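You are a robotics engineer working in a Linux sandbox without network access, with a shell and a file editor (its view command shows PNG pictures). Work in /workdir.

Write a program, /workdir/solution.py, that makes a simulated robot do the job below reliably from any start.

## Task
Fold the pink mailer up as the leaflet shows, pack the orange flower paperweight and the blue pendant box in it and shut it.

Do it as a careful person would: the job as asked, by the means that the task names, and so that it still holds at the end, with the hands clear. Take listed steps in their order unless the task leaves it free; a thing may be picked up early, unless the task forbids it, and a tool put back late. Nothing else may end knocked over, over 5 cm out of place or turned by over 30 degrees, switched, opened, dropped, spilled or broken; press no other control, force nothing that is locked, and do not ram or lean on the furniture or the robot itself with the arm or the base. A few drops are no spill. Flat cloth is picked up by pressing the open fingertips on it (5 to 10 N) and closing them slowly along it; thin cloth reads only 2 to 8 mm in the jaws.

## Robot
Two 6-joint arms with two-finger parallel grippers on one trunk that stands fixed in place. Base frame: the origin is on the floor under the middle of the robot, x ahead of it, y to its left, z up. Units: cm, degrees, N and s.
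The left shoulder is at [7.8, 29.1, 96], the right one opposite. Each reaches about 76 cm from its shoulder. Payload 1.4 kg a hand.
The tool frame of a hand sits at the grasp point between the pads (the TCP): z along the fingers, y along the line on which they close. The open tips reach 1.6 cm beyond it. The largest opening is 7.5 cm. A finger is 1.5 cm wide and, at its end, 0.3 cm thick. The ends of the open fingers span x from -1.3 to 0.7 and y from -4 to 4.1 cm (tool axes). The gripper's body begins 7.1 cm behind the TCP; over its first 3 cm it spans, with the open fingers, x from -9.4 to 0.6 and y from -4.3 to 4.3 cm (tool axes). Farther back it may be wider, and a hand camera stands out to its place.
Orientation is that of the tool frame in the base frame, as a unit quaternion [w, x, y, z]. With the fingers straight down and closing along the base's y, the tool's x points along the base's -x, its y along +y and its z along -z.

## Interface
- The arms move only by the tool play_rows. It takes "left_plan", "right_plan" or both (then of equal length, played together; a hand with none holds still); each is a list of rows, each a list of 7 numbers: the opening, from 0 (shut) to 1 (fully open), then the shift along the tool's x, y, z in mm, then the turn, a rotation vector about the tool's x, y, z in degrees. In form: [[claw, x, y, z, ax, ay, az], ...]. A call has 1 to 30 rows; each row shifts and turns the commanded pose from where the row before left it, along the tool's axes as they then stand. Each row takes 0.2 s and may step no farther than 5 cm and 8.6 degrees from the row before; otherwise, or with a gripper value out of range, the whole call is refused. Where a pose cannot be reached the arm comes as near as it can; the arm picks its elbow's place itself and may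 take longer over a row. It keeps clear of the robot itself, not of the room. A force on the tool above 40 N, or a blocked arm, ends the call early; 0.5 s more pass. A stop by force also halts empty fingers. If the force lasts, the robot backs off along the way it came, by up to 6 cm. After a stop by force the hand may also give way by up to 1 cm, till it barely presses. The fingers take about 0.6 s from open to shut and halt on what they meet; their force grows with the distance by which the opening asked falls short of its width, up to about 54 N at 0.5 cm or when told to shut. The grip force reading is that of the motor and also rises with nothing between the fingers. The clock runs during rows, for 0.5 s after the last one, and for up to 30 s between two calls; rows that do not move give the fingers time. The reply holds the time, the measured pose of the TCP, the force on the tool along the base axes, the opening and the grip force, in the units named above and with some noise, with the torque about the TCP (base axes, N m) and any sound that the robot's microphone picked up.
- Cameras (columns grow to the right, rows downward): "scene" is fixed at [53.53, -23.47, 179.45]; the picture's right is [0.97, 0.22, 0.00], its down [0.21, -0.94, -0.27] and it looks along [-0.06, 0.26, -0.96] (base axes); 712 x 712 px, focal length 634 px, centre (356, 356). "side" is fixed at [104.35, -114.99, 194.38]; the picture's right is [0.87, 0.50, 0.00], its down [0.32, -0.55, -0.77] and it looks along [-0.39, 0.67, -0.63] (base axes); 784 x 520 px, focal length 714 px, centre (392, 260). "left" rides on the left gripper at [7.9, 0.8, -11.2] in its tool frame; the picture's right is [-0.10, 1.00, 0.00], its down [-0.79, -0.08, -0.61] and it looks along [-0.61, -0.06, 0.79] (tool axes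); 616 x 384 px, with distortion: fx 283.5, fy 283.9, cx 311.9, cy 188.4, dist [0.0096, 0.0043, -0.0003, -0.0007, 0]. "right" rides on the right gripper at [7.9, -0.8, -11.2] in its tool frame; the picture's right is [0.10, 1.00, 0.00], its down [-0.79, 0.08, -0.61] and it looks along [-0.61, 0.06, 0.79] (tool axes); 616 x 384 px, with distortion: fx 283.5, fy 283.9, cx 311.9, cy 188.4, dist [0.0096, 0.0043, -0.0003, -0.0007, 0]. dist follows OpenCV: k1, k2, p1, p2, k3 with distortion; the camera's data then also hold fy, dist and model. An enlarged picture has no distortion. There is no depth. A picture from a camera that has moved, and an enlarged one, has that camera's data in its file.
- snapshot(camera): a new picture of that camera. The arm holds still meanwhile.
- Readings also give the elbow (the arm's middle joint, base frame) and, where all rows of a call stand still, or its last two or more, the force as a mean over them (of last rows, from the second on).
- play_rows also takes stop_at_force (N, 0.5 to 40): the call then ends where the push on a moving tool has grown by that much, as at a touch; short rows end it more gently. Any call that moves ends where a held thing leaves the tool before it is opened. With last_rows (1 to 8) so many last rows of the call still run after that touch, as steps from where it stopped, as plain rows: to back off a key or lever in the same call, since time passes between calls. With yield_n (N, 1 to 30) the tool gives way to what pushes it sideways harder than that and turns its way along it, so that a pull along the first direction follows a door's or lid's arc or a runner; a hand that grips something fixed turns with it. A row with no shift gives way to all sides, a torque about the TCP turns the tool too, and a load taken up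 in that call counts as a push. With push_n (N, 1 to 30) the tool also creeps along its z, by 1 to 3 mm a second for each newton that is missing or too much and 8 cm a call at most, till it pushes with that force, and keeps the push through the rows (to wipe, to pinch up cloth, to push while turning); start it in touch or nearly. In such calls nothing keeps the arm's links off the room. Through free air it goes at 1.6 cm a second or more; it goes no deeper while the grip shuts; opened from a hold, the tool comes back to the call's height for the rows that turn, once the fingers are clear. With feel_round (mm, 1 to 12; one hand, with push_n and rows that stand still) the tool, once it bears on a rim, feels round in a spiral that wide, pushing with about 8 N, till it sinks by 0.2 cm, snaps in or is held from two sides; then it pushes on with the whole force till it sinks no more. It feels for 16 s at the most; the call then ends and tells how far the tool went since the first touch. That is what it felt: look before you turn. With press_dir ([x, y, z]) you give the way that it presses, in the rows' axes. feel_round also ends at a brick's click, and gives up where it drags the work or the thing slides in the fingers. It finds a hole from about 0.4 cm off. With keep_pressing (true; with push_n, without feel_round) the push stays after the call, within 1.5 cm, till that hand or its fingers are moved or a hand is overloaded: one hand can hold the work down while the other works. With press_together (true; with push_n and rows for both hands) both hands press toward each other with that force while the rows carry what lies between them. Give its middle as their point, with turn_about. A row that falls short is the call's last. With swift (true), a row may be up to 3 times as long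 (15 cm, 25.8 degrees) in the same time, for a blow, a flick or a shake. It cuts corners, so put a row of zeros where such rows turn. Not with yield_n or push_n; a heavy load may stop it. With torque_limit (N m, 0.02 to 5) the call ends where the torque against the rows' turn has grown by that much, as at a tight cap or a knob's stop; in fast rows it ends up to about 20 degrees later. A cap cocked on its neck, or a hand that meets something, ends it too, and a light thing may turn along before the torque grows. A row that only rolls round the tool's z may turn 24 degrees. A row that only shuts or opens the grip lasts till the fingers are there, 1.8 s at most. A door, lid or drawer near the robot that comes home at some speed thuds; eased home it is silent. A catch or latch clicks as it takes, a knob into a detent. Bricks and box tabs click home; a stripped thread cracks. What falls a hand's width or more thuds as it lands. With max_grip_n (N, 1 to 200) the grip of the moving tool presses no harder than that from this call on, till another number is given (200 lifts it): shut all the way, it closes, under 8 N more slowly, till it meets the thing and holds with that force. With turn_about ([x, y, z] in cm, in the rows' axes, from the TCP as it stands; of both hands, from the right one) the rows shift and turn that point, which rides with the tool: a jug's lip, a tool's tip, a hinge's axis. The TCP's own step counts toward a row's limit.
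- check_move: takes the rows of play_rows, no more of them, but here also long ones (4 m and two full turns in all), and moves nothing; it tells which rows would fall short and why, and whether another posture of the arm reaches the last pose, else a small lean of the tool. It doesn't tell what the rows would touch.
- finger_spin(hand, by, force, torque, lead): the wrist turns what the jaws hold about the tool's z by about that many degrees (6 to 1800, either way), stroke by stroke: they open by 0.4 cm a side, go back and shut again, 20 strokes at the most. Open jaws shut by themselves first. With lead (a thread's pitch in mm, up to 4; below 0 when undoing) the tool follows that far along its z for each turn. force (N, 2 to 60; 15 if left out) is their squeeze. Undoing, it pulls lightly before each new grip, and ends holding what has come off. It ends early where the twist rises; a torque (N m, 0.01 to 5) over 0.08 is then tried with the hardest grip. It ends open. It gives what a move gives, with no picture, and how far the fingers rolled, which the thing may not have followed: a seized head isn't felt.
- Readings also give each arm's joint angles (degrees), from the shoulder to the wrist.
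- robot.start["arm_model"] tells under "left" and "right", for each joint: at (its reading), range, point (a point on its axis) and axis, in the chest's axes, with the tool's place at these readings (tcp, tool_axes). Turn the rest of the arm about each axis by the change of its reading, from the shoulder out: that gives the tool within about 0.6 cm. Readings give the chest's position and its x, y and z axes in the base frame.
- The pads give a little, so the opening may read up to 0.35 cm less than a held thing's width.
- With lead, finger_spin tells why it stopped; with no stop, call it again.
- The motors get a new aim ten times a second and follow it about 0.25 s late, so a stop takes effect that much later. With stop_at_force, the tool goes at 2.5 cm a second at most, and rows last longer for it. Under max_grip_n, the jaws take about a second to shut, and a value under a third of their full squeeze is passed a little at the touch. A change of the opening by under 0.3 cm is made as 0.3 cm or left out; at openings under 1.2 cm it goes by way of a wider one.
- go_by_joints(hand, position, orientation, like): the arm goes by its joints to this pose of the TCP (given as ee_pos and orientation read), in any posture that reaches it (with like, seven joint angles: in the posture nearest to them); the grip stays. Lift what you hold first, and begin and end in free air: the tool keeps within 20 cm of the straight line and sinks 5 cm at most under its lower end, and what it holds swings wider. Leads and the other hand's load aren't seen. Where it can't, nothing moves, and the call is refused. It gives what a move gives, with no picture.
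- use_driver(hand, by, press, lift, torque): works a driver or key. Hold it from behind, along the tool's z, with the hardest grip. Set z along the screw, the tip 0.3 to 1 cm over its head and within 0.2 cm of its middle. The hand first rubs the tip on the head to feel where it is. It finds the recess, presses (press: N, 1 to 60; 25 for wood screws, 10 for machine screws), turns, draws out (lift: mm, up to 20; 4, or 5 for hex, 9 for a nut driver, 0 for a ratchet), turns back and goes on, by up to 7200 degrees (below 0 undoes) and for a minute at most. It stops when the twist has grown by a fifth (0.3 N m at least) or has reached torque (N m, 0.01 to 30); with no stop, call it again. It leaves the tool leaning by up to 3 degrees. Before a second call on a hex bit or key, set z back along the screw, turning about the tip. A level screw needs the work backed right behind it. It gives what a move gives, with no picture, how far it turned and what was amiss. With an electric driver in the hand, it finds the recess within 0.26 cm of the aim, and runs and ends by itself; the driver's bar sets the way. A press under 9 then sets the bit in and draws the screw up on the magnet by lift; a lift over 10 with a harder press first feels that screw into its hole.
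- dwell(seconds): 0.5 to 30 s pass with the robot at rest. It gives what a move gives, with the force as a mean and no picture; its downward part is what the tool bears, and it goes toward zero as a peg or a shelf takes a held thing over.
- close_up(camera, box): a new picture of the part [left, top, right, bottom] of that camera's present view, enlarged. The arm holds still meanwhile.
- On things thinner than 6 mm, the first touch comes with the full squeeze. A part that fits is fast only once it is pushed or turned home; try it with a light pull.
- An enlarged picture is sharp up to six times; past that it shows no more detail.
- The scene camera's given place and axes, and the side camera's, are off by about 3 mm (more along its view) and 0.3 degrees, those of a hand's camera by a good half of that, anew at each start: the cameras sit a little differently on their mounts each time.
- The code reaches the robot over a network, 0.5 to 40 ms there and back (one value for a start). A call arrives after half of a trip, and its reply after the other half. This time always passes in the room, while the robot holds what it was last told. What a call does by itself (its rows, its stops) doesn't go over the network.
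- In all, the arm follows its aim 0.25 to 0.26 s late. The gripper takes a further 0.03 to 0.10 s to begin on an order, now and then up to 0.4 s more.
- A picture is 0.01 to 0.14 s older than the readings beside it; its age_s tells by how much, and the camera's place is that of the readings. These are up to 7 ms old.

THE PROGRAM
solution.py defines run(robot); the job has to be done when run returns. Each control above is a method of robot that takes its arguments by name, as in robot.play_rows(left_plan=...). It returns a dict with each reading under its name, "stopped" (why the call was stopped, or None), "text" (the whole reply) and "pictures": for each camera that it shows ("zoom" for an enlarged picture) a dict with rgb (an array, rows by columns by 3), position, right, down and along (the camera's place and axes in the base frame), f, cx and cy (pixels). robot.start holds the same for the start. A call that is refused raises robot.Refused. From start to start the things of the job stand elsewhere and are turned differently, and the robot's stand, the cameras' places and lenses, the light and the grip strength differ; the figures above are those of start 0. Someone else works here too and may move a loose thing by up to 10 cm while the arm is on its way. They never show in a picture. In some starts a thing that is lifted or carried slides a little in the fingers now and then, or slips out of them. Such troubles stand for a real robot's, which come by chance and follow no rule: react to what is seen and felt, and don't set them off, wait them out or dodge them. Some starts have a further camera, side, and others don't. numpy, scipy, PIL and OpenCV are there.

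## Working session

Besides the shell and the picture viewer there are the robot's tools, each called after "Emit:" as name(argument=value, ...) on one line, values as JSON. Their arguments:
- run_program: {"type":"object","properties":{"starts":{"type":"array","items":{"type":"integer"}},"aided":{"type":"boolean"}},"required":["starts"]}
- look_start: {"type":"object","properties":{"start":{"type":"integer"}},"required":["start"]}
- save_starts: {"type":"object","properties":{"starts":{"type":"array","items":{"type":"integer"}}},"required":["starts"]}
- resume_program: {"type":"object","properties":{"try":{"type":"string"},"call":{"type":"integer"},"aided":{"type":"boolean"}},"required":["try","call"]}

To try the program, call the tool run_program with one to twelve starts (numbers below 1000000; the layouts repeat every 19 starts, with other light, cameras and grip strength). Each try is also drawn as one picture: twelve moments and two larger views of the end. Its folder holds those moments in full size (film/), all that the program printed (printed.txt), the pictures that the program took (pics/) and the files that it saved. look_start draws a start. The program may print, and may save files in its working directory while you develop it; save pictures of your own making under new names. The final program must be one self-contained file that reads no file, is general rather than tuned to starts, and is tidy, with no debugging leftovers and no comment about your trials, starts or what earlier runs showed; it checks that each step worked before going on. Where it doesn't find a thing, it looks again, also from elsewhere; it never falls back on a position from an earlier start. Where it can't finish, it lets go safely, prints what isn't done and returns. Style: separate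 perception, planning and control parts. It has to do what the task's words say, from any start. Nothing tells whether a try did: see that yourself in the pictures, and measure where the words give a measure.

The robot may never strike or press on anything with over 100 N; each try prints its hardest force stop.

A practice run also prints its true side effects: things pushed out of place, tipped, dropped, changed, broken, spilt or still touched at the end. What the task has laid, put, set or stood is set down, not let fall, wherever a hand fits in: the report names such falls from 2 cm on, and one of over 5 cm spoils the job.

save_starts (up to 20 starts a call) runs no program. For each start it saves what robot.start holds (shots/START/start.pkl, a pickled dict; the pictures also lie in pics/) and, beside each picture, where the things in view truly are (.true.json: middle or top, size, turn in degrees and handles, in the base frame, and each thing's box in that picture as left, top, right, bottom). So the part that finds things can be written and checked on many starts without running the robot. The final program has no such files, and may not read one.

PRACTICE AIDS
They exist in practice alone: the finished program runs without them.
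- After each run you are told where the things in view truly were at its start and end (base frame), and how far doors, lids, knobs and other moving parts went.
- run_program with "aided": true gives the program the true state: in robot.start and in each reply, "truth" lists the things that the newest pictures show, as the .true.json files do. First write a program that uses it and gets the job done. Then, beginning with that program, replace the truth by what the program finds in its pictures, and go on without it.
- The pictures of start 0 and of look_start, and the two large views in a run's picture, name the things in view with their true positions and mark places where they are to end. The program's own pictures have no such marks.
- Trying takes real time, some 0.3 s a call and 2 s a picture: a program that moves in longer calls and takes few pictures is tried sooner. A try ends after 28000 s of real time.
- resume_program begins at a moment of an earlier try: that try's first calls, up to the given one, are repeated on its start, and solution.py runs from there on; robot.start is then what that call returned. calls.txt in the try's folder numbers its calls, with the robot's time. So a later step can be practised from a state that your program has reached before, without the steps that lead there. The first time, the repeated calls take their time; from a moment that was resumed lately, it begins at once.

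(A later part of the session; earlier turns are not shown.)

```bash
cd /workdir; wc -l src/*; ls runs | tail -15
```

```text
   198 src/a_geom.py
   110 src/b_eyes.py
    96 src/b_model.py
   246 src/b_sight.py
   108 src/b_things.py
   243 src/c_plan.py
   211 src/d_ctrl.py
    15 src/dev1.py
    44 src/dev2.py
    55 src/dev3.py
    95 src/dev4.py
    30 src/e1.py
    23 src/e10.py
     9 src/e11.py
    20 src/e12.py
     9 src/e13.py
    27 src/e14.py
    20 src/e15.py
    10 src/e16.py
    14 src/e17.py
    10 src/e18.py
     8 src/e19.py
    25 src/e2.py
    11 src/e20.py
    11 src/e21.py
     7 src/e22.py
     9 src/e23.py
     7 src/e24.py
     5 src/e25.py
     6 src/e26.py
     4 src/e27.py
     9 src/e28.py
     4 src/e29.py
    18 src/e3.py
    22 src/e30.py
    10 src/e31.py
    28 src/e32.py
    32 src/e33.py
    39 src/e34.py
    46 src/e35.py
    44 src/e36.py
    25 src/e4.py
     7 src/e40.py
     6 src/e41.py
    10 src/e42.py
     4 src/e43.py
     4 src/e44.py
    24 src/e5.py
    16 src/e6.py
     8 src/e7.py
    26 src/e8.py
     6 src/e9.py
   191 src/e_move.py
   121 src/e_order.py
   455 src/e_steps.py
   108 src/extra1.py
   333 src/f_skills.py
   252 src/g_job.py
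    26 src/kin0.py
    46 src/lib0.py
   117 src/lib1.py
   385 src/old_e_steps_paddle.txt
   505 src/x_lab.py
  4613 total
088_start24
088_start33
088_start34
089_start38
089_start39
089_start40
089_start41
089_start42
089_start43
089_start44
089_start45
089_start46
089_start48
090_start41
091_start39
```

```bash
cd /workdir; cat src/f_skills*
```

```text
# ============================================================================ control: skills

EMPTY = 0.1  # what shut jaws read with nothing between them
BACK_OFF = -4.5 * Z  # in the hand's axes


class Hands(Body):
    """Carries out plans."""

    def __init__(self, robot):
        super().__init__(robot)
        self.eyes = Eyes(robot, self.arms)
        self.helper, self.held, self.pinching, self.way_back = None, None, False, BACK_OFF
        self.failures = 0  # of the step in hand
        self.locked = set()  # the sides whose tabs have clicked home

    def approach(self, scene, hand, pose):
        """Brings a hand near the mailer, and makes sure that this hasn't been moved meanwhile."""
        self.travel(scene, hand, pose)
        if self.failures < 3 and not self.helper and not self.eyes.in_place(scene.mailer):
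            raise Moved("the mailer isn't where it was")

    def rest(self, scene):
        """Takes both arms out of the way, the upper one first."""
        for hand in sorted(SIDE, key=lambda hand: -self.arms[hand].tip[2]) * 3:
            arm = self.arms[hand]
            try:
                if not arm.at_rest:
                    self.travel(scene, hand, Pose(*forward(hand, REST), FULL_GAP))
                if arm.adrift:
                    self.send_afresh(hand)
            except (Stuck, self.robot.Refused):
                with suppress(Stuck):
                    self.move(hand, [arm.aim.but(3 * Z - 3 * arm.aim.R[:, 2], load=NO_LOAD)], step=1.5)

    def release(self, scene):
        """Frees both hands from whatever they hold or press on, the helping one last."""
        for hand in sorted(SIDE, key=lambda hand: hand == self.helper):
            arm = self.arms[hand]
            if scene.distance(arm.tip) < 5:
                with suppress(Stuck):
                    self.let_go(hand, min(max(arm.gap + 1.5, 3), FULL_GAP))
        self.helper = None

    def enter(self, hand, poses, step=1.0):
        """Leads a hand exactly through poses at which it should meet nothing yet."""
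        arm = self.arms[hand]
        self.trim(hand, 0.3, 1)
        self.move(hand, [*poses, poses[-1]], step)
        if np.linalg.norm(arm.tip - arm.aim.tip) > 1.8:
            raise Stuck(f"the {hand} hand met something on its way in")
        self.trim(hand, 0.3, 1)

    def pinch(self, hand, force, thickness=CARD):
        """Shuts the jaws on card, and makes sure that they have it."""
        self.set_jaws(hand, 0, force)
        if not EMPTY < self.arms[hand].gap < thickness + 0.5:
            raise Stuck(f"the {hand} hand missed the card")

    def take_hold(self, scene, plan):
        hand, hold, poses = OTHER[plan.hand], plan.hold, plan.hold_poses
        self.approach(scene, hand, poses[0])
        self.helper, self.way_back = hand, (poses[0].tip - poses[1].tip) @ poses[1].R
        self.enter(hand, poses[1:2], 1.2)
        gap = 0 if hold.pinch else poses[1].gap
        if hold.pinch:
            self.pinch(hand, hold.pinch, hold.thickness)
        turning = [pose.but(gap=0) for pose in poses[2:5] if pose.load.any()]
        self.move(hand, [poses[1].but(gap=gap, load=-hold.press * Z), *turning], step=0.6, swing=3)
        self.held, self.pinching = self.arms[hand].aim, bool(hold.pinch)

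    def let_go(self, hand, gap=PINCH_GAP, way=BACK_OFF):
        """Unloads a hand, opens it if it is shut on something, and draws it back."""
        arm = self.arms[hand]
        pose = arm.aim.but(load=NO_LOAD)
        if hand == self.helper:
            self.helper, way = None, self.way_back
        if arm.gap > EMPTY and pose.gap < arm.gap - 0.1:
            self.move(hand, [pose] + [pose.but(gap=gap)] * 3, max_grip_n=200)
            pose = pose.but(gap=gap)
        self.move(hand, [pose, pose.but(pose.R @ way)], step=1.5)

    def work(self, hand, poses, step=1.0, swing=4.0, share=1.0, **options):
        """Moves the working hand while the helping one takes up its sideways push."""
        if not self.helper:
            return self.move(hand, poses, step, swing, **options)
        arm, helper, held = self.arms[hand], self.arms[self.helper], self.held
        for attempt in (poses, poses[-1:]):
            rows, helper_rows = [], []
            for pose in attempt:
                part = arm.rows_along([pose], step, swing)
                push = -share * pose.load[:3] * [1, 1, 0]
                twist = np.cross(pose.tip - held.tip, push) * self.pinching
                loads = np.linspace(helper.aim.load, np.r_[push[:2], held.load[2], twist], len(part) + 1)[1:]
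                rows += part
                helper_rows += [row for load in loads for row in helper.rows_to(held.but(load=load))]
            if self.play({hand: rows, self.helper: helper_rows}, **options):
                return True
        return False

    def steer(self, hand, poses, most, tolerance=0.3, tries=2, step=1.0):
        """Leads the fingertips through poses, pushing harder, up to a limit, where they lag behind."""
        arm, extra = self.arms[hand], np.zeros(3)
        for pose in poses:
            for _ in range(tries + 2 * (pose is poses[-1])):
                load = pose.load[:3] + extra
                load *= min(1, most / max(np.linalg.norm(load), 1e-6))
                self.work(hand, [pose.but(load=load)], step)
                lag = pose.tip - arm.tip
                extra = load - pose.load[:3] + 0.7 * np.linalg.solve(arm.compliance() + 0.08 * np.eye(3), lag)
                if np.linalg.norm(lag) < tolerance:
                    break

    def push_along(self, hand, poses, ways, force, lead=5):
        """Pushes the fingertips along a path, aiming just ahead of them, and harder where they stall."""
        arm, path = self.arms[hand], finely([pose.but(load=way) for pose, way in zip(poses, ways)], 0.25)
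        tips, last = np.array([pose.tip for pose in path]), len(path) - 1
        at, push, aside, stalls = 0, force, np.zeros(3), 0
        while at < last - 1 and stalls < 6:
            aim = min(at + lead, last)
            way = unit(path[at].load[:3])
            self.work(hand, [path[aim].but(load=push * way + aside)], step=1.3, swing=6)
            now = at + np.linalg.norm(tips[at:aim + 8] - arm.tip, axis=1).argmin()
            off, tangent = tips[now] - arm.tip, unit(tips[min(now + 2, last)] - tips[max(now - 2, 0)])
            aside = 0.7 * aside + 0.5 * np.linalg.solve(arm.compliance() + 0.08 * np.eye(3), off - tangent * (off @ tangent))
            aside /= max(np.linalg.norm(aside) / 2.5, 1)
            push = np.clip(push + 2.2 * (0.8 - min((now - at) / (aim - at), 1.3)), 0, 2 * force + 7)
            stalls = 0 if now > at + 1 else stalls + 1
            at = now
        return at >= last - 3

    def lift_edge(self, scene, plan):
        hand, low = plan.hand, plan.poses[1]
        down = -STRADDLE_PRESS * Z

        def rolled(angle, share=1.0):
            T = turn(plan.along, angle)
            tip = plan.foot + T @ (low.tip - plan.foot)
            return Pose(tip, T @ low.R, 0, np.r_[down, share * np.cross(plan.foot - tip, down)])

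        self.approach(scene, hand, plan.poses[0])
        self.move(hand, [low.but(0.4 * Z), low.but(0.4 * Z)], step=1)
        self.trim(hand)
        self.move(hand, [low.but(load=-4 * Z), low.but(load=down)], step=1)
        self.set_jaws(hand, 0, (16, 19, 14)[self.failures % 3])
        self.move(hand, [rolled(0, share) for share in (0.3, 0.6, 0.8, 1)] + [rolled(angle) for angle in np.arange(2.5, plan.roll + 2.6, 2.5)])
        self.wait(3)
        last = self.arms[hand].aim.but(gap=FULL_GAP)
        self.move(hand, [last] * 3, max_grip_n=200)
        self.move(hand, [last.but(load=NO_LOAD), plan.poses[-1].but(gap=FULL_GAP)], step=1.5)

    def sweep(self, scene, plan):
        """Folds a panel well past its place and holds it there, so that it springs back to its place."""
        hand, entry = plan.hand, len(plan.poses) - len(plan.angles)
        self.take_hold(scene, plan)
        self.travel(scene, hand, plan.poses[0])
        self.trim(hand, 0.3, 1)
        self.move(hand, plan.poses[1:entry], step=0.9)
        self.trim(hand, 0.25, 1)
        self.push_along(hand, plan.poses[entry - 1:], plan.ways[:1] + plan.ways, plan.force)
        self.wait(10)
        clear = np.abs(plan.angles - (SPRING_BACK * plan.angles[-1] - 22)).argmin()
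        back = plan.poses[entry + clear:-1][::-1]
        self.work(hand, [*back, back[-1].but(-0.5 * plan.ways[clear] - 5 * back[-1].R[:, 2])], step=1.5)
        self.let_go(self.helper)

    def turn_pinched(self, hand, poses, grip, swing):
        """Pinches card at the first pose, turns it through the others, holds it there, and lets go of it on the way back."""
        self.pinch(hand, grip)
        turning = [pose.but(gap=0) for pose in poses[1:]]
        self.work(hand, turning, step=0.6, swing=swing)
        self.wait(10)
        self.work(hand, turning[-2:-4:-1], step=0.6, swing=swing)
        self.let_go(hand, poses[0].gap)

    def turn_by_ear(self, scene, plan):
        self.take_hold(scene, plan)
        for mailer, poses in plan.strokes:
            self.travel(scene.having(mailer), plan.hand, poses[0])
            self.enter(plan.hand, poses[1:3], 0.9)
            self.turn_pinched(plan.hand, poses[2:], 28, 3)
        self.let_go(self.helper)

    def turn_flap(self, scene, plan):
        self.take_hold(scene, plan)
        self.travel(scene, plan.hand, plan.poses[0])
        self.enter(plan.hand, plan.poses[1:2], 1.2)
        self.turn_pinched(plan.hand, plan.poses[1:], 35, 4)
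        self.let_go(self.helper)

    def squeeze_flap(self, scene, plan):
        hand, poses = plan.hand, plan.poses
        if plan.hold:
            self.take_hold(scene, plan)
        self.approach(scene, hand, poses[0])
        self.trim(hand)
        self.work(hand, poses[1:plan.shut], step=0.5, max_grip_n=20)
        self.work(hand, [poses[plan.shut]] * 3 + poses[plan.shut:plan.held + 1], step=0.6, swing=3, max_grip_n=25)
        self.wait(10)
        self.work(hand, [pose for pose in poses[plan.held + 1:] for _ in range(2)], max_grip_n=200)
        if plan.hold:
            self.let_go(self.helper)

    def shut_lid(self, scene, plan):
        hand, poses = plan.hand, plan.poses
        self.approach(scene, hand, poses[0])
        self.trim(hand)
        self.heard = ""
        for pose in poses[1:-1]:
            self.move(hand, [pose], step=0.4, swing=3)
        for force in (10, 18):
            self.move(hand, [poses[-2].but(load=-force * Z)] * 2)
        self.wait(10)
        self.move(hand, [poses[-2].but(load=NO_LOAD), poses[-1]])

    def crease_top(self, scene, plan):
        hand, poses = plan.hand, plan.creasing
        inward = -scene.mailer.way(outward(hand), 0)
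        self.travel(scene, hand, poses[0])
        self.trim(hand, 0.3, 1)
        self.move(hand, poses[1:3], step=1)
        self.steer(hand, poses[3:-1], 5)
        presses = [poses[-2].but(load=side * inward - down * Z) for down, side in ((6, 3), (12, 6), (18, 9), (24, 10), (28, 8))]
        self.work(hand, [pose for press in presses for pose in (press, press)] + [poses[-1].but(load=3 * inward - 26 * Z)], share=0.7)
        self.wait(10)
        last = poses[-1]
        self.work(hand, [last, last.but(2 * Z), last.but(3 * Z - 4 * last.R[:, 2])])

    def roll_in(self, scene, plan):
        """Rolls a creased side flap in and rocks the jaws on it; tells whether its tab clicked home."""
        hand, arm = plan.hand, self.arms[plan.hand]
        self.travel(scene, hand, plan.rolling[0])
        self.trim(hand)
        self.steer(hand, plan.rolling[1:], 6, step=0.6)
        self.heard = ""
        level, tilted = plan.rocking
        for grip in (12, 15, 19):
            self.work(hand, [tilted.but(gap=arm.gap + 0.6)] * 2, swing=3, max_grip_n=200)
            self.work(hand, [tilted] * 3, max_grip_n=grip)
            for _ in range(2):  # one stroke lifts the tab over the base, the other sinks it into its slot
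                self.work(hand, [level.but((arm.tip - level.tip) * Z + 0.2 * Z, load=level.load + np.r_[3 * Z, 0, 0, 0])] * 2, swing=2)
                self.work(hand, [tilted.but(load=tilted.load - np.r_[1.5 * Z, 0, 0, 0])] * 2, swing=2)
                if "click" in self.heard:
                    break
            if "click" in self.heard:
                break
        self.work(hand, [level.but(load=NO_LOAD)], swing=2)
        self.let_go(hand)
        return "click" in self.heard

    def fold_side(self, scene, plan):
        self.take_hold(scene, plan)
        standing = scene.mailer.folded({BACK: PROPPED + 2})
        if plan.creasing:
            self.crease_top(scene.having(standing), plan)
            standing = standing.folded(dict(zip(side_flap(plan.hand), CREASED)))
        if self.roll_in(scene.having(standing), plan):
            self.locked.add(plan.hand)
        self.let_go(self.helper)

    def shift(self, scene, plan):
        hand, poses = plan.hand, plan.poses
        self.approach(scene, hand, poses[0])
        self.enter(hand, poses[1:2], 1.5)
        self.pinch(hand, 20)
        self.move(hand, [pose.but(gap=0) for pose in poses[2:]], step=1.5, swing=4)
        self.let_go(hand, way=(poses[0].tip - poses[1].tip) @ poses[1].R)

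    def pull_out(self, scene, plan):
        hand, (above, *sliding) = plan.hand, plan.poses
        pull = np.r_[TABLE_FRICTION * 2 * DRAG_PRESS * unit(sliding[-1].tip - sliding[0].tip), 0, 0, 0]
        self.take_hold(scene, plan)
        self.travel(scene, hand, above)
        self.move(hand, [sliding[0].but(load=NO_LOAD), sliding[0]] + [pose.but(load=pose.load + pull) for pose in sliding + sliding[-1:]], step=0.5)
        self.let_go(hand)
        self.let_go(self.helper)

    def drag(self, scene, plan, press=DRAG_PRESS):
        routes = {"left": plan.poses, "right": plan.hold_poses}
        self.travel(scene, "left", routes["left"][0])
        self.approach(scene, "right", routes["right"][0])

        def pressed(poses):
            sliding = [b.but(load=press * (TABLE_FRICTION * unit(b.tip - a.tip) - Z)) for a, b in zip(poses[1:], poses[2:])]
            return [poses[1], poses[1].but(load=-press * Z), *sliding, sliding[-1], poses[-1], poses[-1].but(3 * Z)]

        self.move_both({hand: pressed(poses) for hand, poses in routes.items()}, step=0.8)

    def take_item(self, scene, plan, spot):
        """Grips an item, after looking on the way down whether it is still in its place; gives the hand's pose."""
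        hand, item, arm = plan.hand, plan.item, self.arms[plan.hand]
        above, take = plan.poses[:2]
        self.travel(scene, hand, above)
        for lower in (take.but(2.8 * Z), None):
            seen = spot(self.eyes.view(hand), item.name) or spot(self.eyes.view("scene"), item.name)
            off = np.inf if seen is None else np.linalg.norm(seen.foot - item.foot)
            if self.failures < 5 and (seen or lower) and (off > 1.5 or item.name == BOX and abs(wrap(seen.yaw - item.yaw, 180)) > 12):
                raise Moved(f"the {item.name} isn't where it was")
            if off < 1.5:
                take = plan.poses[1].but(take.R[:, 1] * ((seen.foot - item.foot) @ take.R[:, 1]))
            self.move(hand, [take.but(2.8 * Z) if lower else take] * 2, step=1.5 if lower else 0.8)
            self.trim(hand, 0.15 if lower else 0.2, 1 + bool(lower))
        if arm.tip[2] < take.tip[2] + 0.7:
            self.set_jaws(hand, 0, 14)
        if arm.aim.gap or abs(arm.gap - plan.width) > 0.9:
            self.move(hand, [take] * 3 + [above], step=1.5, max_grip_n=200)
            raise Stuck(f"the jaws missed the {item.name}")
        return take

    def carry(self, scene, plan, spot):
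        """Takes an item and sets it down: in its new place, or back in the old one if the way there is barred."""
        hand, arm = plan.hand, self.arms[plan.hand]
        above, _, over, put = plan.poses
        take = self.take_item(scene, plan, spot)
        holds = lambda: abs(arm.gap - plan.width) < 0.9
        for high, low in ((over, put), (above, take)):
            with suppress(Stuck):
                self.move(hand, [arm.aim.but(max(above.tip[2] - arm.aim.tip[2], 0) * Z, gap=0)], step=1.5)
                if holds():
                    self.travel(plan.others, hand, high.but(gap=0), plan.cargo)
                    self.trim(hand, 0.2, 1)
                if holds():
                    return self.set_down(hand, low)
        raise Stuck(f"the {plan.item.name} " + ("can't be set down" if holds() else "slipped out"))

    def set_down(self, hand, pose):
        arm = self.arms[hand]
        self.move(hand, [pose.but(gap=0), pose.but(gap=0, load=-2 * Z)], step=0.8)
        free = pose.but(gap=min(arm.gap + 1.1, FULL_GAP))
        self.move(hand, [free] * 3, max_grip_n=200)
        self.move(hand, [free.but((TABLE + CARRYING + 0.5 - pose.tip[2]) * Z)], step=1.2)
```

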